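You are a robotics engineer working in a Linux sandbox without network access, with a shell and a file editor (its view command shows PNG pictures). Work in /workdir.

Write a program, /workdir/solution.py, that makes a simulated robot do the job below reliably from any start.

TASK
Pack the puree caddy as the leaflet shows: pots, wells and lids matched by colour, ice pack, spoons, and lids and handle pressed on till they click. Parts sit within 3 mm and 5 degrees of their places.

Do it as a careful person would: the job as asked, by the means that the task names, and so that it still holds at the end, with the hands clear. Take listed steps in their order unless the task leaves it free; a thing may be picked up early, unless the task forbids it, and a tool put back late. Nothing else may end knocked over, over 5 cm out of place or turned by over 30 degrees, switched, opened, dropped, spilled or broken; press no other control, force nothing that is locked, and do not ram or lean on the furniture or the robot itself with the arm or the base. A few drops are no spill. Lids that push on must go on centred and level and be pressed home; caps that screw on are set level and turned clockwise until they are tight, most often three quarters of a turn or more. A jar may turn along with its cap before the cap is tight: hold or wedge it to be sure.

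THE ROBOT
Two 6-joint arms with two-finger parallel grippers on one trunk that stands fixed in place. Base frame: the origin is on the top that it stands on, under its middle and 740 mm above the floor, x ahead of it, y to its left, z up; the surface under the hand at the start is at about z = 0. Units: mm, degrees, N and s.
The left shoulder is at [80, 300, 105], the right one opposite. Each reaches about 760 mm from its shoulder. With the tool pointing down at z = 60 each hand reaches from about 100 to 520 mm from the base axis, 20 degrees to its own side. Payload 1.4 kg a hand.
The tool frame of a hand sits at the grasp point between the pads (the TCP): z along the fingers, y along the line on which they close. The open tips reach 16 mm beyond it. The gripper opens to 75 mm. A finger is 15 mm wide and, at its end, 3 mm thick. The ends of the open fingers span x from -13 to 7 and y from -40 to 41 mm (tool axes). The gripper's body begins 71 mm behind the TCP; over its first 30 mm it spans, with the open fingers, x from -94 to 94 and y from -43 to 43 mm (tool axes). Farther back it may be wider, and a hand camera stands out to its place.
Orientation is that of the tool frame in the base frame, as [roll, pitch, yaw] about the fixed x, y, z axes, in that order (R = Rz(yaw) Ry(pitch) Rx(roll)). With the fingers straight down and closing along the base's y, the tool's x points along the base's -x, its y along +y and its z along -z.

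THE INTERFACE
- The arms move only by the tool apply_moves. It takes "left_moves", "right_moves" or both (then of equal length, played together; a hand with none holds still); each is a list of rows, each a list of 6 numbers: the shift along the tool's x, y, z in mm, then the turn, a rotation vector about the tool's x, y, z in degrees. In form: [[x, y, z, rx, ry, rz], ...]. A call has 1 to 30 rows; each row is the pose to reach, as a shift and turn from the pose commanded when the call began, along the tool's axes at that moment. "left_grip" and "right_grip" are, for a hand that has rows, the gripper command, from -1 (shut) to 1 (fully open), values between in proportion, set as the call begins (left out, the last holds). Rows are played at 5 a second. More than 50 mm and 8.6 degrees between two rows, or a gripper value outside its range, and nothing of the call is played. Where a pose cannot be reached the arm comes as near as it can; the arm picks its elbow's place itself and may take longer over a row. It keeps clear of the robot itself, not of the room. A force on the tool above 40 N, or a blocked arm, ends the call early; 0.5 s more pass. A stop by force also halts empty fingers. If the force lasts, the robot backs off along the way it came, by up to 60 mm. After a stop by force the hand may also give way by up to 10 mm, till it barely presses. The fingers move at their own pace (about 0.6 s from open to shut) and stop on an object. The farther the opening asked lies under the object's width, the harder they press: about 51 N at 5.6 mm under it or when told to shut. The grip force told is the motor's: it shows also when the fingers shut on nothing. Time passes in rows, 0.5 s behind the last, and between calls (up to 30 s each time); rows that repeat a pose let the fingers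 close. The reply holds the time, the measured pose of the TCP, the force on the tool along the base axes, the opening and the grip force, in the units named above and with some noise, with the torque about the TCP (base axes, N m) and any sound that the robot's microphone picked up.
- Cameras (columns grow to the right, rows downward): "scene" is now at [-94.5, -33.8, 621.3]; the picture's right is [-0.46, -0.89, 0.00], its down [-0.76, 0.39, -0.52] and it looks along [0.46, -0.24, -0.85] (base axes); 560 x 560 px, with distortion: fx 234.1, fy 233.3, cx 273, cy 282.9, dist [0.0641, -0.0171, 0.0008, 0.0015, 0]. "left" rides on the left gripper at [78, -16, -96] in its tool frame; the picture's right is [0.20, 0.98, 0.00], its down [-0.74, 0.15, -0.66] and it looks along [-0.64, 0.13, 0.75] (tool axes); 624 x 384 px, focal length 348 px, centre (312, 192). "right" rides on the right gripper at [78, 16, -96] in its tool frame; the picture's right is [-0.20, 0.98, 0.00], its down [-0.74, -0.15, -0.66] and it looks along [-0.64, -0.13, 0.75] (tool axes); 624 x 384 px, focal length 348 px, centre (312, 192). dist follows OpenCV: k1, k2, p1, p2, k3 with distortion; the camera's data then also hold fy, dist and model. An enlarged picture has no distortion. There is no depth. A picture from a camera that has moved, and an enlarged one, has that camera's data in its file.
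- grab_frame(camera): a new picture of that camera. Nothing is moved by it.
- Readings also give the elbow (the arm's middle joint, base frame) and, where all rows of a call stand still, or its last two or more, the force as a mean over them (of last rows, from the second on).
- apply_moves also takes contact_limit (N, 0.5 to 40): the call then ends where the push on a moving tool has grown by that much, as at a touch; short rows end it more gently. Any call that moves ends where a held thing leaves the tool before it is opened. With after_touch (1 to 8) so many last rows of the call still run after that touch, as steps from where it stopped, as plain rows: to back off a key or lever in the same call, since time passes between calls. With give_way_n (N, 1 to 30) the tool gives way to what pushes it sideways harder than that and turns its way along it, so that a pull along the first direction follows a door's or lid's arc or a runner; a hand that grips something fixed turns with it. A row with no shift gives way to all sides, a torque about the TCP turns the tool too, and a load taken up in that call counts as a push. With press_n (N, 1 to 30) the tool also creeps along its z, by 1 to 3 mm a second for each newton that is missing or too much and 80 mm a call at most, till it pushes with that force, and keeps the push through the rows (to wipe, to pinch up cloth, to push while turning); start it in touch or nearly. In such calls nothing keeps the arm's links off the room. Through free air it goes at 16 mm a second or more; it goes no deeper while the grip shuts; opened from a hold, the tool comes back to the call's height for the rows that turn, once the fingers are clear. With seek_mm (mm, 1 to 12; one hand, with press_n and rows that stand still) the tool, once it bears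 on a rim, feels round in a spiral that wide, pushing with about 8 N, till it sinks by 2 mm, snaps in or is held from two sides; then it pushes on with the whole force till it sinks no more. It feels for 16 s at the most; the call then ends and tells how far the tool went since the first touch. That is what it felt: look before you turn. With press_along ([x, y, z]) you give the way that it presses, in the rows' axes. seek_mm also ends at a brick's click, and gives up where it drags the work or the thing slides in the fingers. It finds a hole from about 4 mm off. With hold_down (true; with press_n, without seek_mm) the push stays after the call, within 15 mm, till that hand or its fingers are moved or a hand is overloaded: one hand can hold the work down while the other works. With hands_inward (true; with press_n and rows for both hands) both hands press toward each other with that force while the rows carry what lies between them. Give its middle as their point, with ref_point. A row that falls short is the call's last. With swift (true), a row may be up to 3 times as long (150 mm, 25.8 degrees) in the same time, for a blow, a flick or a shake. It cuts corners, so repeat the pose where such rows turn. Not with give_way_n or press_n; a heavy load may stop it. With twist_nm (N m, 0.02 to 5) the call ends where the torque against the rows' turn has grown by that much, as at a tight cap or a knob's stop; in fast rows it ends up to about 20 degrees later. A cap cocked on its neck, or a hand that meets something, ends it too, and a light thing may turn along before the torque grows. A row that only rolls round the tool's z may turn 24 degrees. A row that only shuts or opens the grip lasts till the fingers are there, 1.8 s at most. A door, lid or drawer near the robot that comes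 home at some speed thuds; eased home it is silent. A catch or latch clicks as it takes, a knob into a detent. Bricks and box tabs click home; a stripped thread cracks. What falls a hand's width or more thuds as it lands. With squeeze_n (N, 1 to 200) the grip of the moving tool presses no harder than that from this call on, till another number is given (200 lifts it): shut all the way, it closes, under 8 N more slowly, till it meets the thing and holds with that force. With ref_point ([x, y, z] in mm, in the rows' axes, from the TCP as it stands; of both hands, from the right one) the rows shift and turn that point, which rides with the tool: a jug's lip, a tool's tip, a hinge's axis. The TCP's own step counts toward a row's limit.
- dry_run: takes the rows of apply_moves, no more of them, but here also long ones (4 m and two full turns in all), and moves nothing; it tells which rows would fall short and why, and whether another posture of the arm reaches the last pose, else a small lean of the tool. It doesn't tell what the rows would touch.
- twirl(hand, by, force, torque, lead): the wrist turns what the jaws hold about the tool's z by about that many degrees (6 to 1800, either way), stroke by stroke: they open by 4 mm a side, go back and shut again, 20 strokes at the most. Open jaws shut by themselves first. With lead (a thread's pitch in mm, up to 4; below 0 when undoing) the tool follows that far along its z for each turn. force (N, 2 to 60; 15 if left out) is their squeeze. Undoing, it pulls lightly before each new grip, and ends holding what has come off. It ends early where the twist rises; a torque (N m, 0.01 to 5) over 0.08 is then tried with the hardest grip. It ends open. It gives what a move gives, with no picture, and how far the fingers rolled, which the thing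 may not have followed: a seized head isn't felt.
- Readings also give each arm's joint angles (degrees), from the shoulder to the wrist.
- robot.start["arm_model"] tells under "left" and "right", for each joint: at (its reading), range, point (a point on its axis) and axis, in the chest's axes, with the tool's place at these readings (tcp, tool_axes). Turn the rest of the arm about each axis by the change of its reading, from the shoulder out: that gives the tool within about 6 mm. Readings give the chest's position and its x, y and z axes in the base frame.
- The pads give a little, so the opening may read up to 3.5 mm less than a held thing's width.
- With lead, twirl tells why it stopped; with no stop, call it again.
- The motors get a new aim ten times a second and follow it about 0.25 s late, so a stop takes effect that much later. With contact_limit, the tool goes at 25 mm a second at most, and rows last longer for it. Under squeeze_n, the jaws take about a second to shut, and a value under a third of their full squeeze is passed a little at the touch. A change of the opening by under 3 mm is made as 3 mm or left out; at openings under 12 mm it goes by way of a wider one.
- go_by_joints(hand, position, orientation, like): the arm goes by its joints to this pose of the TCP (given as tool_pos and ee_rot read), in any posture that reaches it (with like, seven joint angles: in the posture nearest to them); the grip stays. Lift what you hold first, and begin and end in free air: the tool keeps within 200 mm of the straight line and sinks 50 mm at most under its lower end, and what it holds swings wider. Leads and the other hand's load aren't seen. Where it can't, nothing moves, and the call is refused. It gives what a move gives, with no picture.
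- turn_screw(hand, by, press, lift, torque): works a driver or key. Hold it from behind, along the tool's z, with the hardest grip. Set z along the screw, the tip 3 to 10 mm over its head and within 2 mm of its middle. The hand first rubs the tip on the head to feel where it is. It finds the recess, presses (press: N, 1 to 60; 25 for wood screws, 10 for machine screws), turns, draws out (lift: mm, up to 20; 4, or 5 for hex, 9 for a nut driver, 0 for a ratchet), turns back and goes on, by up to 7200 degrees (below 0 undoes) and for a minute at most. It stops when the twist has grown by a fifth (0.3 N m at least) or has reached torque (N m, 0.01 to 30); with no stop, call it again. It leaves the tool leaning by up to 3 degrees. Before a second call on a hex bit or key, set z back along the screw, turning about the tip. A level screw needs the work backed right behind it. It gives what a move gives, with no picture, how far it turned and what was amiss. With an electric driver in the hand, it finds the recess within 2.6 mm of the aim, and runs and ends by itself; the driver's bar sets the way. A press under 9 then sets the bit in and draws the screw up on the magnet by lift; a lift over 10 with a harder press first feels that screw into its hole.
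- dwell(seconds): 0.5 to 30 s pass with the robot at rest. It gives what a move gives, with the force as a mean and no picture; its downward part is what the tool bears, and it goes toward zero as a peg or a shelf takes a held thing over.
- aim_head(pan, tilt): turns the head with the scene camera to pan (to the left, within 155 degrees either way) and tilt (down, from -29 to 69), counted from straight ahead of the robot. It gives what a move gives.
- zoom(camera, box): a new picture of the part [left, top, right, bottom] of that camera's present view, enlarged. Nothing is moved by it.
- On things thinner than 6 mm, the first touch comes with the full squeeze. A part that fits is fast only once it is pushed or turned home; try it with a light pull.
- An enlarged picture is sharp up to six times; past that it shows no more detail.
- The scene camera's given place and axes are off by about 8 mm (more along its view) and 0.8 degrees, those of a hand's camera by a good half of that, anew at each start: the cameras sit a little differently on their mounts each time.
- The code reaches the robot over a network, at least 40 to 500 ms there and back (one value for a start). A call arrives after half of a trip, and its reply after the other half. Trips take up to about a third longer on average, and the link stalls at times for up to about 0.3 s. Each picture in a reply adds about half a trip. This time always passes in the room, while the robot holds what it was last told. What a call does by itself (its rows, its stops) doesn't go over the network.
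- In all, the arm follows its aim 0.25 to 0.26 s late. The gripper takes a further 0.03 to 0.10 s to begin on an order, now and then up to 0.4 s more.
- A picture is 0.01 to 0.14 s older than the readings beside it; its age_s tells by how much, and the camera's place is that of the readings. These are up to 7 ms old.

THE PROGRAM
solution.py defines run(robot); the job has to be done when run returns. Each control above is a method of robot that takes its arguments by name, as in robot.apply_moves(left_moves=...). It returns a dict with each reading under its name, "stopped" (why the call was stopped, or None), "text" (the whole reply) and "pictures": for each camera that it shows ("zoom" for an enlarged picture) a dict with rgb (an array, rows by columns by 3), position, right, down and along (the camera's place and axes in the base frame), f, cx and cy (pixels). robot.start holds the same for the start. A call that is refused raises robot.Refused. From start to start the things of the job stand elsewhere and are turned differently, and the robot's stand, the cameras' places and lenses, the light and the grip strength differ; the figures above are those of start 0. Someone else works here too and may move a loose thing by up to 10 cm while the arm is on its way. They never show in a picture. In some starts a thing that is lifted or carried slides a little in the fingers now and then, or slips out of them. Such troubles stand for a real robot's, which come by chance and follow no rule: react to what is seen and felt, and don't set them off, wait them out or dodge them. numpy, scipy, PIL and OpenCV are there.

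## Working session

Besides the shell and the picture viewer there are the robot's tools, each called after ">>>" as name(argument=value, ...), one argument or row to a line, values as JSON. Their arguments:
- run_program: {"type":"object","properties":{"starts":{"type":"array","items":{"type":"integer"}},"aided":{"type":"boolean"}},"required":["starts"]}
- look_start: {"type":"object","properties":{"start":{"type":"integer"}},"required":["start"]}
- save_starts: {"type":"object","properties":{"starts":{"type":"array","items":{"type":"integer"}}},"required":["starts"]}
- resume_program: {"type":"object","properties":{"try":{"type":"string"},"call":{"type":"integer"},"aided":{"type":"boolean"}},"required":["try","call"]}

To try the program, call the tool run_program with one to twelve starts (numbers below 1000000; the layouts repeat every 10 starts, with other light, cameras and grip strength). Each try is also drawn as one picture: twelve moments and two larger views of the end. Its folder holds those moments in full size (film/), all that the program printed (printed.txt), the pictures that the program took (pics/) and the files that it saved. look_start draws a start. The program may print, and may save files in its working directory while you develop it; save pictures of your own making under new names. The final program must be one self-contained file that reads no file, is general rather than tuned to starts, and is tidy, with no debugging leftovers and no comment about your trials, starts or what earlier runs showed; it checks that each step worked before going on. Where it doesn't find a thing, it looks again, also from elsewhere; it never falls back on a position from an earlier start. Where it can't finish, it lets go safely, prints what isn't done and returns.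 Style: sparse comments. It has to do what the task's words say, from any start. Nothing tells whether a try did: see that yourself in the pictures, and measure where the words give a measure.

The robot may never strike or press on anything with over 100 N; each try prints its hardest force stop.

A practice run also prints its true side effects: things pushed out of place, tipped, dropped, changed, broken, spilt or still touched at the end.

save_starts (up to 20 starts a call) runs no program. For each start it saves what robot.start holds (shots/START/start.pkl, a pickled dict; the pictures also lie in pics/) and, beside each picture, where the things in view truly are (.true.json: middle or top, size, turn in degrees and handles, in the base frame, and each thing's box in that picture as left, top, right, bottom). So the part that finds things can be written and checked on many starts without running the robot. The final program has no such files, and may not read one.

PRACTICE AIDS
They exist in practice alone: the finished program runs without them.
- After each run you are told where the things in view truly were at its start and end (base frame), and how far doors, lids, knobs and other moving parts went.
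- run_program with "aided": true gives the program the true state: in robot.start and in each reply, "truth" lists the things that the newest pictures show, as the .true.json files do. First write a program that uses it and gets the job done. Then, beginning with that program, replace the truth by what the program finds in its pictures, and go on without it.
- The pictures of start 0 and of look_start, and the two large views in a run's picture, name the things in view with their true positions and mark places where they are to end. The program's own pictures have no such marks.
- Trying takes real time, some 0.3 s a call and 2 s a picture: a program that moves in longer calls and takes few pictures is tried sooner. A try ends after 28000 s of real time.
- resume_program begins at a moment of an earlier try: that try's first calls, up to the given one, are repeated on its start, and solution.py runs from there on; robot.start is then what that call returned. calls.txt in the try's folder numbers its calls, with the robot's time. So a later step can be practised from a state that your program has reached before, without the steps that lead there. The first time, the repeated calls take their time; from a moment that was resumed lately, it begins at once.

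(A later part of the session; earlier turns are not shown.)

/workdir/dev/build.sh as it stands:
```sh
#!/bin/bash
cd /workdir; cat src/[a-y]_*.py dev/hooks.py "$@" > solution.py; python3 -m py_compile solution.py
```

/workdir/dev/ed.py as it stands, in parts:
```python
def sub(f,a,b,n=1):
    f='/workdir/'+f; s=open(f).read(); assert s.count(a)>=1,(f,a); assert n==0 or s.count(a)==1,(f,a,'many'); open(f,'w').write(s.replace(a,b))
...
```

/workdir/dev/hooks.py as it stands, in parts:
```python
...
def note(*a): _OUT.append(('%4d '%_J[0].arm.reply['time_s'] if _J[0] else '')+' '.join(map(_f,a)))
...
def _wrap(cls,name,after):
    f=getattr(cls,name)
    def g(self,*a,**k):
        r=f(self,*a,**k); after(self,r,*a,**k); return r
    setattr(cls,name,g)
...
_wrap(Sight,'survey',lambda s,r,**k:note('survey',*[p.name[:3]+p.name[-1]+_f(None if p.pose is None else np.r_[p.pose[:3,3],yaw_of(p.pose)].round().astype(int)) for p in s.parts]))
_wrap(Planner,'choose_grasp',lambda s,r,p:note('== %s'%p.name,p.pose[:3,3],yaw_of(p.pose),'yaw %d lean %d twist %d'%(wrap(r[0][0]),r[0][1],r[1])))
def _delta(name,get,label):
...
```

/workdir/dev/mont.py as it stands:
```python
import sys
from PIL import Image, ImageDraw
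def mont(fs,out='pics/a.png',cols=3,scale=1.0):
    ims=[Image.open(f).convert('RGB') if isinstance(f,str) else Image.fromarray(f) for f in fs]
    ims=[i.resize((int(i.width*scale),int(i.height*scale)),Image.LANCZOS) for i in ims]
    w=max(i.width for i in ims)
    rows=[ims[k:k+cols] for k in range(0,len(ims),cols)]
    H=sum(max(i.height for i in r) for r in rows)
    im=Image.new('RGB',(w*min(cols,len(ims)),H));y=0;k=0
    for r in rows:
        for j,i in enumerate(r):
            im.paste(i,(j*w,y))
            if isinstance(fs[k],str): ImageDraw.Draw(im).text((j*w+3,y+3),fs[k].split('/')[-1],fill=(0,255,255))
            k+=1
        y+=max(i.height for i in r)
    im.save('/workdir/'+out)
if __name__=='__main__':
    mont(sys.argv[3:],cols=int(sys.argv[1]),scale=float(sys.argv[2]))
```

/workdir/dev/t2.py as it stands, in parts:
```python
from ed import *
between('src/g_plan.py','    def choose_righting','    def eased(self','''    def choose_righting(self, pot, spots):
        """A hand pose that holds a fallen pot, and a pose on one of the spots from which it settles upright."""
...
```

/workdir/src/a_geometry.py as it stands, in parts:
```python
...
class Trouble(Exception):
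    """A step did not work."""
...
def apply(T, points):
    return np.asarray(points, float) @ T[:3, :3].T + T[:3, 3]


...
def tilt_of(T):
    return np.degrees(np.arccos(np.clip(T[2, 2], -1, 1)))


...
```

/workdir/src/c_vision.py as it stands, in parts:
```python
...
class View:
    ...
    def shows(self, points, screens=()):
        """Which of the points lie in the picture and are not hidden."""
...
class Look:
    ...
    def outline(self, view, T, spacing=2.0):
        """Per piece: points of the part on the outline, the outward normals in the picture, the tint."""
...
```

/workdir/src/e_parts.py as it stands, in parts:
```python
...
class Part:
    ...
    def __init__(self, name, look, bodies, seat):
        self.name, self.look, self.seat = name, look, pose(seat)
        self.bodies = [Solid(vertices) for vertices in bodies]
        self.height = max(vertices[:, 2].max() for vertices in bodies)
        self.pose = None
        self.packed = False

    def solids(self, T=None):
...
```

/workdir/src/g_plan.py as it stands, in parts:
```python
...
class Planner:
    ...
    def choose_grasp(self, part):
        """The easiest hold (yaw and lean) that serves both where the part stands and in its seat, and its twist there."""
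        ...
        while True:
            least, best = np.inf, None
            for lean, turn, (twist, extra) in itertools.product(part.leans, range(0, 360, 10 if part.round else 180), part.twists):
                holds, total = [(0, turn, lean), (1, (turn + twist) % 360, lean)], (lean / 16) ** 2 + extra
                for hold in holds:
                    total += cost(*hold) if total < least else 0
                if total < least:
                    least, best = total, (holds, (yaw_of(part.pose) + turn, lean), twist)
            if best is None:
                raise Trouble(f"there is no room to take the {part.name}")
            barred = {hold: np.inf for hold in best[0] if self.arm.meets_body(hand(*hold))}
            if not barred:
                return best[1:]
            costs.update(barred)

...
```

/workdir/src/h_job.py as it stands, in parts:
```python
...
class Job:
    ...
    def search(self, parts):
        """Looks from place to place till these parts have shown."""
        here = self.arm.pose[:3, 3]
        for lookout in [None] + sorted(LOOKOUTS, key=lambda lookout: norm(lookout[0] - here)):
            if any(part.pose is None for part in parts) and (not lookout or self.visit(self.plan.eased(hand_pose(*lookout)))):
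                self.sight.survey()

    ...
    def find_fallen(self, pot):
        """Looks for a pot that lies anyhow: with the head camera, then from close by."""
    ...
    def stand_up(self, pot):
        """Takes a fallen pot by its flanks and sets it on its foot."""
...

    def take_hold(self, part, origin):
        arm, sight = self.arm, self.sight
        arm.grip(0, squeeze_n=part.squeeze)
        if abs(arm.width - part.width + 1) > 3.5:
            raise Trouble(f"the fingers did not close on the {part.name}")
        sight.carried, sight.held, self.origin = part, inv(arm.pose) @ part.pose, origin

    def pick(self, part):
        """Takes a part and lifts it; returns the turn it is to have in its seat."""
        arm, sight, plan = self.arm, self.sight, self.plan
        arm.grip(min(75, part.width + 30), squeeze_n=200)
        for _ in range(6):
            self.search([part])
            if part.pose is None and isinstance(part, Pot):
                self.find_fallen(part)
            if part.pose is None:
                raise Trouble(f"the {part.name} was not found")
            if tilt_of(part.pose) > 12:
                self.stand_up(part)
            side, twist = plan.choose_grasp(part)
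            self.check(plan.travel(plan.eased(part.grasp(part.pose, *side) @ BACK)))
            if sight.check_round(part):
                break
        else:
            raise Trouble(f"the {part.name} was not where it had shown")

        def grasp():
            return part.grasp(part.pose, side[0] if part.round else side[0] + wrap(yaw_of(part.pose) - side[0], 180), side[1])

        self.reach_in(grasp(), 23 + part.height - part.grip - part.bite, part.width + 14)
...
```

```bash
cd /workdir && for s in 1 4 5 6; do echo "## $s"; grep -v "measure_held\|caddy_views\|survey" runs/032_start$s/notes.txt | cut -c1-200; done
```

```text
## 1
  47 cal [286.1,-239.8,30.] -94.99 16 [3.7,-1.2]
  54 == carrot pot [338.8,56.8,13.9] -112.98 yaw 27 lean 10 twist 0
  75 !! DROP [335.7,-111.8,108.2,-0.6,-38.9,-2.4]
  77 !! Trying again: dropped for the test.
 104 !! spot [357.,-103.,35.,88.] [337.,-201.,35.,42.]
 117 !! fallen 4 [360.2,-103.4,33.2,33.3,-77.6]
 117 !! righting [361.5,-109.3,52.7,0.,-10.,-77.6] [340.4,55.8,12.9] 0.00 [334.8,55.8,55.5,-0.,-43.3,0.]
 154   lower True [3.5,-0.6,2.9,-0.2,-1.,-0.1] [-1.3,-2.4,4.7]
 159 == carrot pot [343.5,55.6,12.9] -0.04 yaw 79 lean 10 twist 0
 165 !! moved plum pot [-0.6,7.4,-0.1,-4.]
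 165 == carrot pot [347.8,57.1,12.7] -0.04 yaw 79 lean 10 twist 0
 168 !! moved carrot pot [0.3,0.4,-0.1,-31.]
 168 == carrot pot [348.1,57.5,12.6] -31.04 yaw 68 lean 10 twist 0
 200   lower True [0.1,-0.6,-1.,-0.,-0.2,-0.2] [2.3,0.7,9.8]
 205   inspect [0.1,-0.8,-1.1,0.,-0.,-0.3] 1.00 200.00
 207 == pea pot [258.5,-43.,13.6] -91.98 yaw 18 lean 0 twist 0
 225 !! DROP [295.9,-163.5,108.8,0.1,-49.2,69.2]
 227 !! Trying again: dropped for the test.
 232 !! Traceback (most recent call last):
  File "solution.py", line 1619, in run
    for part in job.sight.parts[:4]: job.pack(part)
                                     ~~~~~~~~^^^^^^
  File "solution.py", line 1586, in _pk2
    def _pk2(s,p): s._part=p.name; return _pack(s,p)
                                          ~~~~~^^^^^
  File "solution.py", line 1491, in pack
    twist = self.pick(part)
  File "solution.py", line 1329, in pick
    self.search([part])
    ~~~~~~~~~~~^^^^^^^^
  File "solution.py", line 1272, in search
    ~~~~~~~~~~~~~~~~~^^
  File "solution.py", line 1544, in g
    r=f(self,*a,**k); after(self,r,*a,**k); return r
    found += [(score, part, view, T) for score, T in self.candidates(part, [view], near, 170)]
                                                     ~~~~~~~~~~~~~~~^^^^^^^^^^^^^^^^^^^^^^^^^
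  File "solution.py", line 930, in candidates
    for T in match_outline(view, part.look, turns, reach, screens, 4) for z in part.floors]
             ~~~~~~~~~~~~~^^^^^^^^^^^^^^^^^^^^^^^^^^^^^^^^^^^^^^^^^^^
  File "solution.py", line 541, in match_outline
    points, normals = (np.vstack(column) for column in list(zip(*look.outline(view, T, 6.0)))[:2])
    ^^^^^^^^^^^^^^^
ValueError: not enough values to unpack (expected 2, got 0)

## 4
  56 cal [261.2,-241.6,30.] -89.57 16 [-14.6,-7.7]
  66 == carrot pot [314.7,65.5,13.8] -109.56 yaw 20 lean 5 twist 0
  97 !! DROP [307.9,-89.1,109.1,-0.8,-38.9,-38.2]
  99 !! Trying again: dropped for the test.
 133 !! spot [308.,-99.,35.,43.] [308.,-198.,35.,42.]
 148 !! fallen 4 [308.3,-98.2,30.9,59.1,95.7]
 148 !! righting [306.5,-80.7,45.6,-0.,10.,-84.3] [261.8,-329.6,36.9] 16.00 [268.8,-323.7,81.7,0.,53.1,-140.]
 197 !! SHORT steer [] [270.8,-323.2,78.4,-0.,54.5,-140.5]
 199 !! lower False [0.5,0.5,-3.7,1.,-0.8,-0.3] [-0.5,0.4,4.8]
 202 !! SHORT grip [] [267.7,-325.4,68.6,0.1,51.1,-139.9]
 204 == carrot pot [262.4,-329.2,30.] 39.74 yaw 69 lean 0 twist 0
 253   lower True [-0.1,-0.2,-1.5,0.2,0.2,0.] [3.1,0.8,12.5]
 259   inspect [0.,0.6,-0.4,0.6,0.3,0.] 1.00 232.00
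 261 == pea pot [239.8,-38.5,13.8] -89.56 yaw 20 lean 0 twist 0
 284 !! DROP [266.7,-138.,106.9,0.6,38.8,136.8]
 286 !! Trying again: dropped for the test.
 292 == pea pot [284.7,-156.,28.9] -89.59 yaw -39 lean 0 twist 0
 336   lower True [-0.2,0.3,-1.2,0.,0.1,-0.1] [-2.8,-0.6,4.7]
 341   inspect [-0.2,0.1,-0.8,0.4,0.2,-0.2] 0.99 228.00
 343 == plum pot [325.6,-30.1,12.] -68.56 yaw 51 lean 0 twist 0
 349 !! moved ice pack [-4.9,-2.7,-0.1,0.]
 365 !! DROP [276.,-104.7,107.2,0.8,-48.4,79.4]
 367 !! Trying again: dropped for the test.
 373 !! Traceback (most recent call last):
  File "solution.py", line 1619, in run
    for part in job.sight.parts[:4]: job.pack(part)
                                     ~~~~~~~~^^^^^^
  File "solution.py", line 1586, in _pk2
    def _pk2(s,p): s._part=p.name; return _pack(s,p)
                                          ~~~~~^^^^^
  File "solution.py", line 1491, in pack
    twist = self.pick(part)
  File "solution.py", line 1329, in pick
    self.search([part])
    ~~~~~~~~~~~^^^^^^^^
  File "solution.py", line 1272, in search
    ~~~~~~~~~~~~~~~~~^^
  File "solution.py", line 1544, in g
    r=f(self,*a,**k); after(self,r,*a,**k); return r
    found += [(score, part, view, T) for score, T in self.candidates(part, [view], near, 170)]
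                                                     ~~~~~~~~~~~~~~~^^^^^^^^^^^^^^^^^^^^^^^^^
  File "solution.py", line 930, in candidates
    for T in match_outline(view, part.look, turns, reach, screens, 4) for z in part.floors]
             ~~~~~~~~~~~~~^^^^^^^^^^^^^^^^^^^^^^^^^^^^^^^^^^^^^^^^^^^
  File "solution.py", line 541, in match_outline
    points, normals = (np.vstack(column) for column in list(zip(*look.outline(view, T, 6.0)))[:2])
    ^^^^^^^^^^^^^^^
ValueError: not enough values to unpack (expected 2, got 0)

## 5
  60 cal [275.7,-236.7,30.] -92.50 16 [-0.2,5.3]
  72 == carrot pot [319.4,66.5,13.8] -112.51 yaw 17 lean 5 twist 0
  98 !! DROP [322.3,-120.4,108.1,-0.8,-48.7,-5.1]
 100 !! Trying again: dropped for the test.
 106 !! Traceback (most recent call last):
  File "solution.py", line 1619, in run
    for part in job.sight.parts[:4]: job.pack(part)
                                     ~~~~~~~~^^^^^^
  File "solution.py", line 1586, in _pk2
    def _pk2(s,p): s._part=p.name; return _pack(s,p)
                                          ~~~~~^^^^^
  File "solution.py", line 1491, in pack
    twist = self.pick(part)
  File "solution.py", line 1329, in pick
    self.search([part])
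    ~~~~~~~~~~~^^^^^^^^
  File "solution.py", line 1272, in search
    ~~~~~~~~~~~~~~~~~^^
  File "solution.py", line 1544, in g
    r=f(self,*a,**k); after(self,r,*a,**k); return r
    found += [(score, part, view, T) for score, T in self.candidates(part, [view], near, 170)]
                                                     ~~~~~~~~~~~~~~~^^^^^^^^^^^^^^^^^^^^^^^^^
  File "solution.py", line 930, in candidates
    for T in match_outline(view, part.look, turns, reach, screens, 4) for z in part.floors]
             ~~~~~~~~~~~~~^^^^^^^^^^^^^^^^^^^^^^^^^^^^^^^^^^^^^^^^^^^
  File "solution.py", line 541, in match_outline
    points, normals = (np.vstack(column) for column in list(zip(*look.outline(view, T, 6.0)))[:2])
    ^^^^^^^^^^^^^^^
ValueError: not enough values to unpack (expected 2, got 0)

## 6
  51 cal [297.6,-242.2,30.] -89.70 16 [14.9,2.3]
  60 == carrot pot [343.2,72.2,13.9] -118.71 yaw 31 lean 10 twist 0
  85 !! DROP [342.9,-102.7,108.4,0.2,-38.6,51.1]
  87 !! Trying again: dropped for the test.
 119 !! spot [344.,-197.,35.,43.]
 132 !! fallen 4 None
 137 !! spot [344.,-199.,35.,41.]
 151 !! fallen 4 None
 155 !! spot [374.,-91.,35.,37.] [344.,-199.,35.,41.]
 169 !! fallen 4 [374.3,-91.5,33.7,32.5,-88.4]
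 169 !! righting [374.6,-105.,53.3,-0.,-10.,91.6] [297.1,-154.2,30.] 0.00 [297.3,-153.3,76.8,-0.,22.5,-100.]
 205   lower True [1.8,3.3,2.6,1.3,-0.3,0.] [-1.2,-0.2,5.3]
 210 == carrot pot [299.1,-150.7,30.] 80.11 yaw 110 lean 0 twist 0
 259   lower True [-0.3,-0.1,-1.8,0.1,-0.1,-0.1] [4.2,1.2,8.4]
 264   inspect [-0.9,-0.5,-1.1,0.1,0.4,-0.] 0.98 208.00
 266 == pea pot [251.7,-17.6,13.7] -97.71 yaw 12 lean 0 twist 0
 289 !! DROP [333.4,-250.2,111.1,-0.4,-38.8,-62.3]
 291 !! Trying again: dropped for the test.
 307 == pea pot [330.2,-265.8,30.] -89.75 yaw 30 lean 0 twist 0
 312 !! moved pea pot None
 326 == pea pot [330.2,-265.9,30.] -89.75 yaw 30 lean 0 twist 0
 331 !! moved pea pot None
 345 !! Trying again: there is no room to take the pea pot.
 351 !! SHORT move [' row 3 (row 3: joint 4 at its end (1 is at the shoulder); short by 15.0 mm and 2.0 degrees)'] [298.4,-50.6,158.2,1.6,-2.9,20.2]
 352 !! Trying again: there is no room to take the pea pot.
 355 !! SHORT move [' row 1 (row 1: joint 4 at its end (1 is at the shoulder); short by 6.0 mm and 0.0 degrees)'] [298.4,-51.1,159.3,1.6,-2.9,20.2]
 357 !! Trying again: there is no room to take the pea pot.
 360 !! SHORT move [' row 1 (row 1: joint 4 at its end (1 is at the shoulder); short by 6.0 mm and 0.0 degrees)'] [297.,-51.9,161.3,1.8,-3.1,20.2]
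 362 !! Trying again: there is no room to take the pea pot.
 365 !! SHORT move [' row 1 (row 1: joint 4 at its end (1 is at the shoulder); short by 7.0 mm and 0.0 degrees)'] [297.1,-53.4,162.7,1.8,-3.3,20.1]
 367 !! Trying again: there is no room to take the pea pot.
 370 !! SHORT move [' row 1 (row 1: joint 4 at its end (1 is at the shoulder); short by 6.0 mm and 0.0 degrees)'] [296.6,-53.3,164.,1.9,-3.5,20.1]
 373 !! Trying again: there is no room to take the pea pot.
 376 !! SHORT move [' row 1 (row 1: joint 4 at its end (1 is at the shoulder); short by 7.0 mm and 0.0 degrees)'] [296.4,-54.1,165.6,2.,-3.7,20.1]
 376 !! Traceback (most recent call last):
  File "solution.py", line 1619, in run
    for part in job.sight.parts[:4]: job.pack(part)
                                     ~~~~~~~~^^^^^^
  File "solution.py", line 1586, in _pk2
    def _pk2(s,p): s._part=p.name; return _pack(s,p)
                                          ~~~~~^^^^^
  File "solution.py", line 1501, in pack
    raise Trouble(f"the {part.name} could not be packed")
<run_path>.Trouble: the pea pot could not be packed
```

```bash
cd /workdir/dev && cat > /tmp/e2.py <<'EOF'
from ed import *
sub('src/c_vision.py','''        points, normals = (np.vstack(column) for column in list(zip(*look.outline(view, T, 6.0)))[:2])
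        points = apply(T, points)
        shown = view.shows(points, screens)
''','''        outline = np.vstack([np.zeros((0, 5))] + [np.c_[points, normals] for points, normals, _ in look.outline(view, T, 6.0)])
        points, normals = apply(T, outline[:, :3]), outline[:, 3:]
        shown = view.shows(points, screens)
''')
sub('src/g_plan.py','''            if best is None:
                raise Trouble(f"there is no room to take the {part.name}")
''','''            if best is None:
                return None, None
''')
sub('src/h_job.py','''            self.search([part])
            if part.pose is None and isinstance(part, Pot):
                self.find_fallen(part)
            if part.pose is None:
                raise Trouble(f"the {part.name} was not found")
            if tilt_of(part.pose) > 12:
                self.stand_up(part)
            side, twist = plan.choose_grasp(part)
''','''            if part.pose is None:
                self.locate(part)
            side, twist = plan.choose_grasp(part)
            if side is None:
                part.pose = None
                raise Trouble(f"there is no room to take the {part.name}")
''')
sub('src/h_job.py','''    def take_hold(self, part, origin):
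''','''    def locate(self, part):
        """Finds a part that was lost. A pot may have fallen over; every other time, that is looked for first."""
        part.losses += 1
        if part.losses % 2:
            self.search([part])
        if part.pose is None and isinstance(part, Pot):
            self.find_fallen(part)
        self.search([part])
        if part.pose is None:
            raise Trouble(f"the {part.name} was not found")
        if tilt_of(part.pose) > 12:
            self.stand_up(part)

    def take_hold(self, part, origin):
''')
sub('src/e_parts.py','''        self.pose = None
        self.packed = False
''','''        self.pose, self.packed, self.losses = None, False, 0
''')
sub('dev/hooks.py',"_wrap(Planner,'choose_grasp',lambda s,r,p:note(","_wrap(Planner,'choose_grasp',lambda s,r,p:r[0] and note(")
EOF
PYTHONPATH=. python3 /tmp/e2.py; ./build.sh dev/drop2.py && echo ok
```

```text
ok
```

>>> run_program(
  starts=[1,4,5,6],
)

```text
start 1: the program ran to its end; ended at 458 s after 405 calls; force stops 0; side effects: none; picture: runs/033_start1/film.png
truly, at the start (base frame, mm): puree caddy middle [279.0, -237.0, 15.0], turned -95.0 degrees; carrot puree pot middle [330.0, 59.0, 39.0], turned -112.0 degrees; pea puree pot middle [250.0, -41.0, 39.0], turned -92.0 degrees; plum puree pot middle [335.0, -37.0, 39.0], turned -72.0 degrees; banana puree pot middle [245.0, 55.0, 39.0], turned -52.0 degrees; ice pack middle [432.0, 16.0, 35.0], turned -87.0 degrees; feeding spoon middle [395.0, -440.0, 71.0], turned -90.0 degrees; feeding spoon middle [395.0, -520.0, 71.0], turned -90.0 degrees; orange pot lid middle [240.0, -528.0, 15.0], turned -90.0 degrees; green pot lid middle [325.0, -432.0, 15.0], turned -90.0 degrees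; purple pot lid middle [240.0, -432.0, 15.0], turned -90.0 degrees; yellow pot lid middle [325.0, -528.0, 15.0], turned -90.0 degrees; caddy handle middle [437.0, -480.0, 70.0], turned -90.0 degrees; right caddy parts board middle [325.0, -480.0, 17.0], turned -90.0 degrees; small laundry bin middle [305.0, -735.0, 38.0], turned -90.0 degrees; orange t-shirt middle [317.0, -742.0, 33.0], its own corners (two of the hem, then the upper outer ends) [[262.0, -773.0, 6.0], [273.0, -707.0, 6.0], [298.0, -658.0, 8.0], [345.0, -766.0, 5.0]], the middle of its top edge [317.0, -680.0, 31.0], 21% lying open
truly, at the end (base frame, mm): puree caddy middle [279.0, -238.0, 15.0], turned -95.0 degrees; carrot puree pot middle [331.0, -201.0, 31.0], turned -128.0 degrees; pea puree pot middle [284.0, -167.0, 55.0], turned -21.0 degrees; plum puree pot middle [334.0, -29.0, 39.0], turned -78.0 degrees; banana puree pot middle [245.0, 55.0, 39.0], turned -52.0 degrees; ice pack middle [432.0, 16.0, 35.0], turned -87.0 degrees; feeding spoon middle [395.0, -440.0, 71.0], turned -90.0 degrees; feeding spoon middle [395.0, -520.0, 71.0], turned -90.0 degrees; green pot lid middle [325.0, -432.0, 15.0], turned -90.0 degrees; purple pot lid middle [240.0, -432.0, 15.0], turned -90.0 degrees; yellow pot lid middle [325.0, -528.0, 15.0], turned -90.0 degrees; caddy handle middle [437.0, -480.0, 70.0], turned -90.0 degrees; left caddy parts board middle [332.0, 11.0, 7.0], turned -87.0 degrees; puree caddy leaflet middle [587.0, -229.0, 133.0], turned -90.0 degrees; right caddy parts board middle [325.0, -480.0, 17.0], turned -90.0 degrees
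Trying again: dropped for the test.
Trying again: dropped for the test.
Trying again: there is no room to stand the pea pot up.
Trying again: there is no room to stand the pea pot up.
Trying again: there is no room to stand the pea pot up.
Trying again: there is no room to stand the pea pot up.
Trying again: there is no room to stand the pea pot up.
Trying again: there is no room to stand the pea pot up.

start 4: the program ran to its end; ended at 944 s after 687 calls; force stops 0; side effects: none; picture: runs/033_start4/film.png
truly, at the start (base frame, mm): puree caddy middle [262.0, -242.0, 15.0], turned -89.0 degrees; carrot puree pot middle [315.0, 65.0, 39.0], turned -109.0 degrees; pea puree pot middle [240.0, -39.0, 39.0], turned -89.0 degrees; plum puree pot middle [325.0, -31.0, 39.0], turned -69.0 degrees; banana puree pot middle [230.0, 56.0, 39.0], turned -49.0 degrees; ice pack middle [419.0, 27.0, 35.0], turned -84.0 degrees; feeding spoon middle [392.0, -442.0, 71.0], turned -89.0 degrees; feeding spoon middle [393.0, -522.0, 71.0], turned -89.0 degrees; orange pot lid middle [238.0, -532.0, 15.0], turned -89.0 degrees; green pot lid middle [322.0, -435.0, 15.0], turned -89.0 degrees; purple pot lid middle [237.0, -436.0, 15.0], turned -89.0 degrees; yellow pot lid middle [323.0, -531.0, 15.0], turned -89.0 degrees; caddy handle middle [435.0, -481.0, 70.0], turned -89.0 degrees; right caddy parts board middle [323.0, -483.0, 17.0], turned -89.0 degrees; small laundry bin middle [305.0, -735.0, 38.0], turned -90.0 degrees; orange t-shirt middle [317.0, -742.0, 33.0], its own corners (two of the hem, then the upper outer ends) [[262.0, -773.0, 6.0], [273.0, -707.0, 6.0], [298.0, -658.0, 8.0], [345.0, -766.0, 5.0]], the middle of its top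 edge [317.0, -680.0, 31.0], 21% lying open
truly, at the end (base frame, mm): puree caddy middle [269.0, -226.0, 15.0], turned -88.0 degrees; carrot puree pot middle [317.0, -182.0, 31.0], turned -90.0 degrees; pea puree pot middle [319.0, -267.0, 31.0], turned -90.0 degrees; plum puree pot middle [217.0, -185.0, 31.0], turned -88.0 degrees; banana puree pot middle [220.0, -270.0, 31.0], turned -154.0 degrees; ice pack middle [419.0, 27.0, 35.0], turned -84.0 degrees; feeding spoon middle [392.0, -442.0, 71.0], turned -89.0 degrees; orange pot lid middle [238.0, -532.0, 15.0], turned -89.0 degrees; green pot lid middle [322.0, -435.0, 15.0], turned -89.0 degrees; purple pot lid middle [237.0, -436.0, 15.0], turned -89.0 degrees; right caddy parts board middle [323.0, -483.0, 17.0], turned -89.0 degrees; left caddy parts board middle [320.0, 17.0, 7.0], turned -84.0 degrees; puree caddy leaflet middle [579.0, -275.0, 133.0], turned -88.0 degrees
Trying again: dropped for the test.
Trying again: dropped for the test.
Trying again: dropped for the test.
Trying again: dropped for the test.

start 5: the program ran to its end; ended at 394 s after 266 calls; force stops 0; side effects: none; picture: runs/033_start5/film.png
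truly, at the start (base frame, mm): puree caddy middle [284.0, -240.0, 15.0], turned -93.0 degrees; carrot puree pot middle [329.0, 63.0, 39.0], turned -112.0 degrees; pea puree pot middle [249.0, -37.0, 39.0], turned -92.0 degrees; plum puree pot middle [333.0, -33.0, 39.0], turned -72.0 degrees; banana puree pot middle [244.0, 59.0, 39.0], turned -52.0 degrees; ice pack middle [431.0, 20.0, 35.0], turned -87.0 degrees; feeding spoon middle [397.0, -448.0, 71.0], turned -89.0 degrees; feeding spoon middle [398.0, -528.0, 71.0], turned -89.0 degrees; orange pot lid middle [244.0, -539.0, 15.0], turned -89.0 degrees; green pot lid middle [327.0, -442.0, 15.0], turned -89.0 degrees; purple pot lid middle [242.0, -443.0, 15.0], turned -89.0 degrees; yellow pot lid middle [329.0, -537.0, 15.0], turned -89.0 degrees; caddy handle middle [440.0, -487.0, 70.0], turned -89.0 degrees; right caddy parts board middle [328.0, -490.0, 17.0], turned -89.0 degrees; small laundry bin middle [305.0, -735.0, 38.0], turned -90.0 degrees; orange t-shirt middle [317.0, -742.0, 33.0], its own corners (two of the hem, then the upper outer ends) [[262.0, -773.0, 6.0], [273.0, -707.0, 6.0], [298.0, -658.0, 8.0], [345.0, -766.0, 5.0]], the middle of its top edge [317.0, -680.0, 31.0], 21% lying open
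truly, at the end (base frame, mm): puree caddy middle [284.0, -240.0, 15.0], turned -93.0 degrees; carrot puree pot middle [346.0, -95.0, 34.0], turned -125.0 degrees; pea puree pot middle [249.0, -37.0, 39.0], turned -92.0 degrees; plum puree pot middle [333.0, -23.0, 39.0], turned -64.0 degrees; banana puree pot middle [244.0, 59.0, 39.0], turned -52.0 degrees; ice pack middle [431.0, 20.0, 35.0], turned -87.0 degrees; feeding spoon middle [397.0, -448.0, 71.0], turned -89.0 degrees; feeding spoon middle [398.0, -528.0, 71.0], turned -89.0 degrees; orange pot lid middle [244.0, -539.0, 15.0], turned -89.0 degrees; green pot lid middle [327.0, -442.0, 15.0], turned -89.0 degrees; purple pot lid middle [242.0, -443.0, 15.0], turned -89.0 degrees; yellow pot lid middle [329.0, -537.0, 15.0], turned -89.0 degrees; caddy handle middle [440.0, -487.0, 70.0], turned -89.0 degrees; left caddy parts board middle [331.0, 15.0, 7.0], turned -87.0 degrees; puree caddy leaflet middle [594.0, -135.0, 133.0], turned -90.0 degrees; right caddy parts board middle [328.0, -490.0, 17.0], turned -89.0 degrees
Trying again: dropped for the test.
Trying again: there is no room to stand the carrot pot up.
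Trying again: there is no room to stand the carrot pot up.
Trying again: there is no room to stand the carrot pot up.
Trying again: there is no room to stand the carrot pot up.
Trying again: there is no room to stand the carrot pot up.
Trying again: there is no room to stand the carrot pot up.

start 6: the program ran to its end; ended at 188 s after 152 calls; force stops 0; side effects: carrot pot is still touched; picture: runs/033_start6/film.png
truly, at the start (base frame, mm): puree caddy middle [293.0, -243.0, 15.0], turned -90.0 degrees; carrot puree pot middle [338.0, 72.0, 39.0], turned -119.0 degrees; pea puree pot middle [247.0, -18.0, 39.0], turned -99.0 degrees; plum puree pot middle [332.0, -24.0, 39.0], turned -79.0 degrees; banana puree pot middle [254.0, 78.0, 39.0], turned -59.0 degrees; ice pack middle [435.0, 17.0, 35.0], turned -94.0 degrees; feeding spoon middle [393.0, -440.0, 71.0], turned -89.0 degrees; feeding spoon middle [394.0, -520.0, 71.0], turned -89.0 degrees; orange pot lid middle [239.0, -529.0, 15.0], turned -89.0 degrees; green pot lid middle [323.0, -432.0, 15.0], turned -89.0 degrees; purple pot lid middle [238.0, -433.0, 15.0], turned -89.0 degrees; yellow pot lid middle [324.0, -528.0, 15.0], turned -89.0 degrees; caddy handle middle [435.0, -479.0, 70.0], turned -89.0 degrees; right caddy parts board middle [323.0, -480.0, 17.0], turned -89.0 degrees; small laundry bin middle [305.0, -735.0, 38.0], turned -90.0 degrees; orange t-shirt middle [317.0, -742.0, 33.0], its own corners (two of the hem, then the upper outer ends) [[262.0, -773.0, 6.0], [273.0, -707.0, 6.0], [298.0, -658.0, 8.0], [345.0, -766.0, 5.0]], the middle of its top edge [317.0, -680.0, 31.0], 21% lying open
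truly, at the end (base frame, mm): puree caddy middle [293.0, -243.0, 15.0], turned -90.0 degrees; carrot puree pot middle [369.0, -97.0, 66.0], turned -136.0 degrees; pea puree pot middle [247.0, -18.0, 39.0], turned -99.0 degrees; plum puree pot middle [332.0, -24.0, 39.0], turned -79.0 degrees; banana puree pot middle [254.0, 78.0, 39.0], turned -59.0 degrees; ice pack middle [435.0, 17.0, 35.0], turned -94.0 degrees; feeding spoon middle [393.0, -440.0, 71.0], turned -89.0 degrees; feeding spoon middle [394.0, -520.0, 71.0], turned -89.0 degrees; orange pot lid middle [239.0, -529.0, 15.0], turned -89.0 degrees; green pot lid middle [323.0, -432.0, 15.0], turned -89.0 degrees; purple pot lid middle [238.0, -433.0, 15.0], turned -89.0 degrees; yellow pot lid middle [324.0, -528.0, 15.0], turned -89.0 degrees; caddy handle middle [435.0, -479.0, 70.0], turned -89.0 degrees; left caddy parts board middle [335.0, 24.0, 7.0], turned -94.0 degrees; puree caddy leaflet middle [598.0, -338.0, 133.0], turned -95.0 degrees; right caddy parts board middle [323.0, -480.0, 17.0], turned -89.0 degrees
Trying again: dropped for the test.
Trying again: there is no free way for the hand.
Trying again: there is no free way for the hand.
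Trying again: there is no free way for the hand.
Trying again: there is no free way for the hand.
Trying again: there is no free way for the hand.
Trying again: there is no free way for the hand.
```

```bash
cd /workdir; for s in 1 4 5 6; do echo "## $s"; grep -v "measure_held\|caddy_views\|survey\|^  " runs/033_start$s/notes.txt | cut -c1-170; done
```

```text
## 1
 105 !! spot [368.,-101.,35.,42.] [336.,-201.,35.,42.]
 119 !! fallen 4 [369.3,-101.,33.7,40.2,-84.3]
 119 !! righting [371.,-118.1,49.4,0.,-40.,95.7] [340.,56.,13.5] 0.00 [338.5,58.6,59.5,0.,0.2,-60.]
 157   lower True [-1.1,-0.8,0.7,-0.1,0.2,-0.1] [2.8,1.8,8.]
 162 == carrot pot [339.3,55.3,13.5] 119.87 yaw -60 lean 0 twist 0
 164 !! moved plum pot [-1.6,7.7,0.4,-6.]
 164 == carrot pot [338.8,58.9,13.2] 119.87 yaw -60 lean 0 twist 0
 214   lower True [-0.1,0.1,-1.8,0.1,0.,-0.1] [-0.7,-0.1,7.7]
 219   inspect [-0.4,-0.8,-0.3,-0.5,0.2,-0.1] 0.96 192.00
 221 == pea pot [257.6,-42.4,14.] -90.94 yaw 19 lean 0 twist 0
 247 !! DROP [296.3,-164.2,108.,-0.1,-49.1,69.4]
 249 !! Trying again: dropped for the test.
 280 !! spot [301.,-170.,34.,100.] [217.,-258.,35.,42.] [298.,-270.,35.,47.]
 292 !! fallen 4 [293.,-167.4,54.4,90.4,-112.6]
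 292 !! Trying again: there is no room to stand the pea pot up.
 304 !! spot [300.,-170.,35.,102.] [298.,-271.,35.,47.] [217.,-258.,35.,42.]
 317 !! fallen 4 [292.8,-167.,54.7,91.2,-112.]
 317 !! Trying again: there is no room to stand the pea pot up.
 349 !! spot [300.,-170.,34.,98.] [298.,-270.,35.,47.] [218.,-258.,35.,42.]
 361 !! fallen 4 [293.,-167.3,54.4,90.7,-111.7]
 361 !! Trying again: there is no room to stand the pea pot up.
 373 !! spot [300.,-170.,34.,98.] [217.,-258.,35.,41.] [298.,-270.,35.,47.]
 386 !! fallen 4 [292.8,-167.2,54.5,90.4,-111.7]
 386 !! Trying again: there is no room to stand the pea pot up.
 415 !! spot [300.,-170.,35.,102.] [298.,-270.,35.,47.] [217.,-258.,35.,41.]
 428 !! fallen 4 [293.,-167.2,54.4,90.9,-112.2]
 428 !! Trying again: there is no room to stand the pea pot up.
 440 !! spot [300.,-169.,35.,101.] [217.,-258.,35.,41.] [298.,-270.,35.,48.]
 453 !! fallen 4 [292.9,-167.,54.4,91.2,-111.8]
 453 !! Trying again: there is no room to stand the pea pot up.
 458 !! Traceback (most recent call last):
<run_path>.Trouble: the pea pot could not be packed

## 4
 104 !! slid 75.64 [268.5,-225.,30.] -88.34
 152 cal [268.2,-225.2,30.] -88.48 16 [-14.8,-7.9]
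 162 == carrot pot [314.5,65.6,13.8] -109.51 yaw 20 lean 5 twist 0
 200 !! DROP [313.9,-77.9,111.5,-0.6,-38.7,-37.5]
 202 !! Trying again: dropped for the test.
 237 !! spot [348.,-85.,34.,93.] [299.,-62.,35.,49.] [316.,-178.,35.,41.]
 253 !! fallen 4 [344.3,-84.5,37.2,23.4,-72.3]
 253 !! righting [345.5,-88.4,58.7,0.,0.,-72.3] [316.5,65.2,13.1] 0.00 [311.7,65.2,57.5,-0.,-23.4,0.]
 299   lower True [0.4,-1.9,2.4,-0.6,-0.4,0.3] [0.8,-0.1,8.8]
 305 == carrot pot [318.,63.5,13.1] 0.29 yaw 90 lean 5 twist 0
 310 !! moved plum pot [1.6,10.6,-0.1,-3.]
 310 == carrot pot [318.2,66.3,12.6] 0.29 yaw 90 lean 5 twist 0
 314 !! moved carrot pot [-1.2,1.,-0.2,-73.]
 314 == carrot pot [317.,67.3,12.4] -72.71 yaw 37 lean 5 twist 0
 362   lower True [0.,-0.2,-1.3,-0.,-0.1,-0.2] [0.9,0.,6.2]
 368   inspect [-0.3,1.,-0.9,0.1,0.3,-0.2] 1.00 224.00
 370 == pea pot [239.8,-38.4,13.6] -88.51 yaw 31 lean 0 twist 0
 396 !! DROP [269.5,-131.3,106.,0.5,38.6,137.6]
 398 !! Trying again: dropped for the test.
 403 == pea pot [199.4,-254.9,14.] -88.50 yaw -8 lean 0 twist 0
 413 !! moved pea pot None
 417 !! spot [296.,-143.,35.,40.] [296.,-242.,35.,94.] [220.,-272.,35.,48.]
 433 !! fallen 4 [276.5,-140.7,61.3,36.2,141.1]
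 433 !! righting [266.7,-132.9,81.3,-0.,50.,141.1] [240.8,-38.5,12.7] 0.00 [241.1,-40.2,59.2,0.,13.8,100.]
 468   lower True [-0.3,-1.7,2.1,-0.3,-0.2,0.1] [-1.7,-0.5,7.6]
 473 == pea pot [240.2,-40.1,12.7] 100.32 yaw 120 lean 0 twist 0
 476 !! moved pea pot [-0.6,0.,0.5,-125.]
 476 == pea pot [239.6,-40.1,13.2] -24.68 yaw 75 lean 0 twist 0
 524   lower True [0.2,0.2,-1.4,0.,-0.1,0.] [2.4,1.,10.2]
 529   inspect [-0.4,0.4,-0.8,0.2,0.4,0.1] 0.96 222.00
 532 == plum pot [326.6,-19.1,12.7] -71.51 yaw 48 lean 0 twist 0
 558 !! DROP [279.7,-93.2,106.7,0.9,-48.7,80.7]
 560 !! Trying again: dropped for the test.
 595 !! spot [287.,-84.,35.,62.] [466.,-396.,35.,92.]
 611 !! fallen 4 [280.6,-84.,45.6,64.2,-97.9]
 611 !! righting [277.8,-104.2,57.4,-0.,-15.,82.1] [240.8,-38.5,12.7] 0.00 [239.,-38.5,59.2,-0.,49.2,-180.]
 640 !! SHORT move [' row 24 (row 24: joint 4 at its end (1 is at the shoulder); short by 2.0 mm and 7.0 degrees)'] [246.6,-41.2,84.7,-1.8,42.4,130.3]
 657 !! SHORT steer [] [243.3,-40.7,62.,1.1,47.2,157.9]
 658   lower True [2.3,-0.9,2.1,-0.8,1.1,-19.8] [-0.7,2.7,1.4]
 663 == plum pot [243.1,-39.2,12.7] -19.78 yaw 80 lean 0 twist 0
 670 !! moved plum pot [-1.5,9.2,-0.,43.]
 670 == plum pot [241.6,-30.1,12.6] 23.22 yaw 103 lean 0 twist 0
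 718   lower True [-0.3,0.,-1.5,-0.1,-0.1,0.] [2.4,-0.2,4.7]
 724   inspect [-0.4,0.3,-1.6,0.2,-0.2,0.] 0.96 164.00
 727 !! body [216.5,-269.7,52.,0.,0.,21.5]
 727 !! body [216.4,-269.2,52.,0.,0.,11.5]
 727 == banana pot [229.2,56.5,14.4] -49.51 yaw 40 lean 0 twist 0
 732 !! moved banana pot None
 758 !! spot [226.,57.,35.,91.] [269.,-342.,35.,91.] [219.,-266.,34.,40.]
 775 !! fallen 4 [223.7,56.2,38.5,90.3,-140.9]
 775 !! righting [205.4,41.3,39.8,0.,-45.,39.1] [316.5,65.2,13.1] 0.00 [315.1,65.7,59.8,-0.,45.3,160.]
 825 !! SHORT steer [] [315.6,64.3,57.8,0.4,46.7,160.1]
 829   lower True [0.9,-0.5,-2.8,-0.3,-0.7,0.4] [0.5,-5.1,5.3]
 834 == banana pot [317.4,64.7,13.1] -19.74 yaw 60 lean 5 twist 0
 859 !! DROP [283.4,-51.7,105.4,0.2,-38.6,68.1]
 861 !! Trying again: dropped for the test.
 871 !! spot [302.,-8.,35.,0.] [269.,-342.,35.,86.] [219.,-266.,35.,40.]
 888 !! fallen 4 [300.2,-8.,37.6,1.1,174.2]
 888 == banana pot [300.6,-8.,14.6] 174.21 yaw -15 lean 0 twist 0
 938   lower True [-0.5,-0.5,-0.7,-0.1,0.1,0.] [-0.5,0.5,5.8]
 943   inspect [-0.5,0.,-0.1,-0.2,0.1,-0.1] 0.94 166.00
 943 DONE
## 5
 113 !! DROP [321.5,-120.4,108.,-0.8,-48.4,-5.1]
 115 !! Trying again: dropped for the test.
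 155 !! spot [338.,-93.,35.,38.] [325.,-195.,35.,42.]
 172 !! fallen 4 [338.8,-92.8,32.2,65.1,142.1]
 172 !! Trying again: there is no room to stand the carrot pot up.
 186 !! spot [338.,-92.,35.,39.] [325.,-195.,35.,42.]
 204 !! fallen 4 [338.9,-92.4,31.5,65.,141.9]
 204 !! Trying again: there is no room to stand the carrot pot up.
 247 !! spot [338.,-92.,35.,81.] [325.,-195.,35.,42.]
 264 !! fallen 4 [338.6,-92.9,32.8,65.8,141.8]
 264 !! Trying again: there is no room to stand the carrot pot up.
 278 !! spot [338.,-92.,36.,80.] [325.,-195.,35.,42.]
 296 !! fallen 4 [338.8,-92.7,35.8,63.6,143.]
 296 !! Trying again: there is no room to stand the carrot pot up.
 339 !! spot [338.,-92.,35.,81.] [325.,-195.,35.,42.]
 357 !! fallen 4 [339.,-92.8,33.5,65.1,144.9]
 357 !! Trying again: there is no room to stand the carrot pot up.
 370 !! spot [338.,-92.,35.,38.] [325.,-195.,35.,42.]
 388 !! fallen 4 [339.,-92.3,32.5,65.1,143.6]
 388 !! Trying again: there is no room to stand the carrot pot up.
 394 !! Traceback (most recent call last):
<run_path>.Trouble: the carrot pot could not be packed

## 6
 116 !! spot [343.,-198.,35.,41.]
 130 !! fallen 4 None
 135 !! spot [344.,-199.,35.,41.]
 148 !! fallen 4 None
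 153 !! spot [373.,-96.,35.,46.] [343.,-198.,35.,39.] [291.,-206.,35.,92.]
 166 !! fallen 4 [373.6,-96.5,35.2,45.1,-71.8]
 166 !! righting [378.2,-110.6,53.3,-0.,10.,108.2] [297.4,-154.2,33.5] 8.00 [298.1,-150.1,79.7,0.,47.1,-100.]
 187 !! Trying again: there is no free way for the hand.
 187 !! Trying again: there is no free way for the hand.
 187 !! Trying again: there is no free way for the hand.
 187 !! Trying again: there is no free way for the hand.
 187 !! Trying again: there is no free way for the hand.
 187 !! Trying again: there is no free way for the hand.
 187 !! Traceback (most recent call last):
<run_path>.Trouble: the carrot pot could not be packed
```

```bash
cd /workdir/dev && cat lib.py | head -60; ls *.py; ls ../runs/033_start5
```

```text
import sys,glob,pickle,json
sys.path.insert(0,'/workdir/dev')
from mont import mont
exec(''.join(open(f).read() for f in sorted(glob.glob('/workdir/src/[a-y]_*.py'))))
np.set_printoptions(precision=2,suppress=True,linewidth=170)
def load(run):
    out=[]
    for d in pickle.load(open(f'/workdir/runs/{run}/views.pkl','rb')):
        v=View.__new__(View); v.__dict__.update(d); v.rgb=cv2.imdecode(d['png'],1).astype(np.float32); v.size=np.array(v.rgb.shape[1::-1]); v.trust=0.3 if v.size[0]==560 else 1.0; v.screens=hand_solids(v.hand,v.width)[:5] if hasattr(v,'hand') and v.size[0]!=560 else []; out.append(v)
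    return out
def u8(v,gain=1): return np.clip(v.rgb*gain,0,255).astype(np.uint8)
def draw(im,uv,col=(0,255,255),s=1):
    for p in np.asarray(uv).reshape(-1,2):
        if np.isfinite(p).all() and abs(p).max()<5000: cv2.circle(im,tuple(((p*s-.5)*16).astype(int).tolist()),14,col,-1,cv2.LINE_AA,4)
    return im

def true_pose(v,n):
    t=v.tr[n]; return v.W@upright(t['centre'][:2]+[t['foot_top_z'][0]],t['yaw'])
def overlay(v,look,T,screens=(),reach=1.5,gain=1.5,im=None):
    im=u8(v,gain) if im is None else im
    p,n,px,sc=edge_points(v,look,T,reach,list(screens))
    draw(im,v.project(apply(T,p)),(0,255,255)); draw(im,px,(255,0,255)); return im
def start_of(s): return pickle.load(open(f'/workdir/shots/{s}/start.pkl','rb'))
class FakeRobot:
    def __init__(s,start=0): s.start=start_of(start%10)
def make_parts(cols=('orange','green','purple','yellow')):
    pots=[Pot(PUREES[c],w) for c,w in zip(cols,WELLS)]
    return pots+[Lid(c,p) for c,p in zip(cols,pots)]+[IcePack(),Spoon('far spoon',52),Spoon('near spoon',-52),Handle()]
def job_at(v,start=0):
    """A Job whose state is that when view v was taken."""
    j=Job(FakeRobot(start)); s=j.sight; s.parts=make_parts(); s.caddy=v.caddy; s.rack.pose=v.rack; j.arm.kin.values=getattr(v,'kin',j.arm.kin.values); s.colours=('orange','green','purple','yellow'); s.look=caddy_look(s.colours)
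    for p in s.parts:
        p.pose=v.poses.get(p.name)
        if p.name==v.carried: s.carried=p; s.held=v.held
    j.arm.q=v.q; j.arm.read=inv(j.arm.kin.error(v.q))@v.hand; j.arm.width=v.width
    if v.size[0]==560: v.screens=j.arm.solids()
    j.P={p.name:p for p in s.parts}
    return j
def index(vs): print(' '.join(f"{i}:{v.tag[:6]}{'S' if v.size[0]==560 else ''}@{int(v.t)}" for i,v in enumerate(vs)))
def ideal_job(s,dx=0,dy=0,dyaw=0):
    """A Job with everything at its true place in layout s."""
    j=Job(FakeRobot(s)); S=j.sight; th=[]
    for f in glob.glob(f'/workdir/shots/{s}/pics/*.true.json'): th+=json.load(open(f))['things']
    def get(n): 
        out=[]
        for t in th:
            if t['name']==n and t['centre'] not in [o['centre'] for o in out]: out.append(t)
        return [upright(t['centre'][:2]+[t['foot_top_z'][0]],t['yaw']) for t in sorted(out,key=lambda t:t['centre'][1])]
    S.caddy=nudge(raised(get('puree caddy')[0],30),np.r_[dx,dy,0,0,0,dyaw]); S.parts=make_parts(); j.P={p.name:p for p in S.parts}
    for p in S.parts:
        n=p.name.replace(' pot',' puree pot').replace(' lid',' pot lid').replace('handle','caddy handle')
        p.pose=get('feeding spoon')[p.name=='near spoon'] if 'spoon' in n else get(n)[0]
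    S.rack.pose=j.P['handle'].pose
    return j
an1.py
an2.py
base0.py
cols.py
d_caddy_rings.py
drop.py
drop2.py
ed.py
errfit.py
exp1.py
exp2.py
exp3.py
exp4.py
exp5.py
fallen.py
geo.py
hooks.py
kin.py
lab1.py
lab2.py
lib.py
main.py
mont.py
pnp.py
probe.py
probe2.py
resume.py
st.py
sum.py
t.py
t2.py
calls.txt
film
film.png
gaps.pkl
notes.txt
pics
printed.txt
solution.py
views.pkl
```

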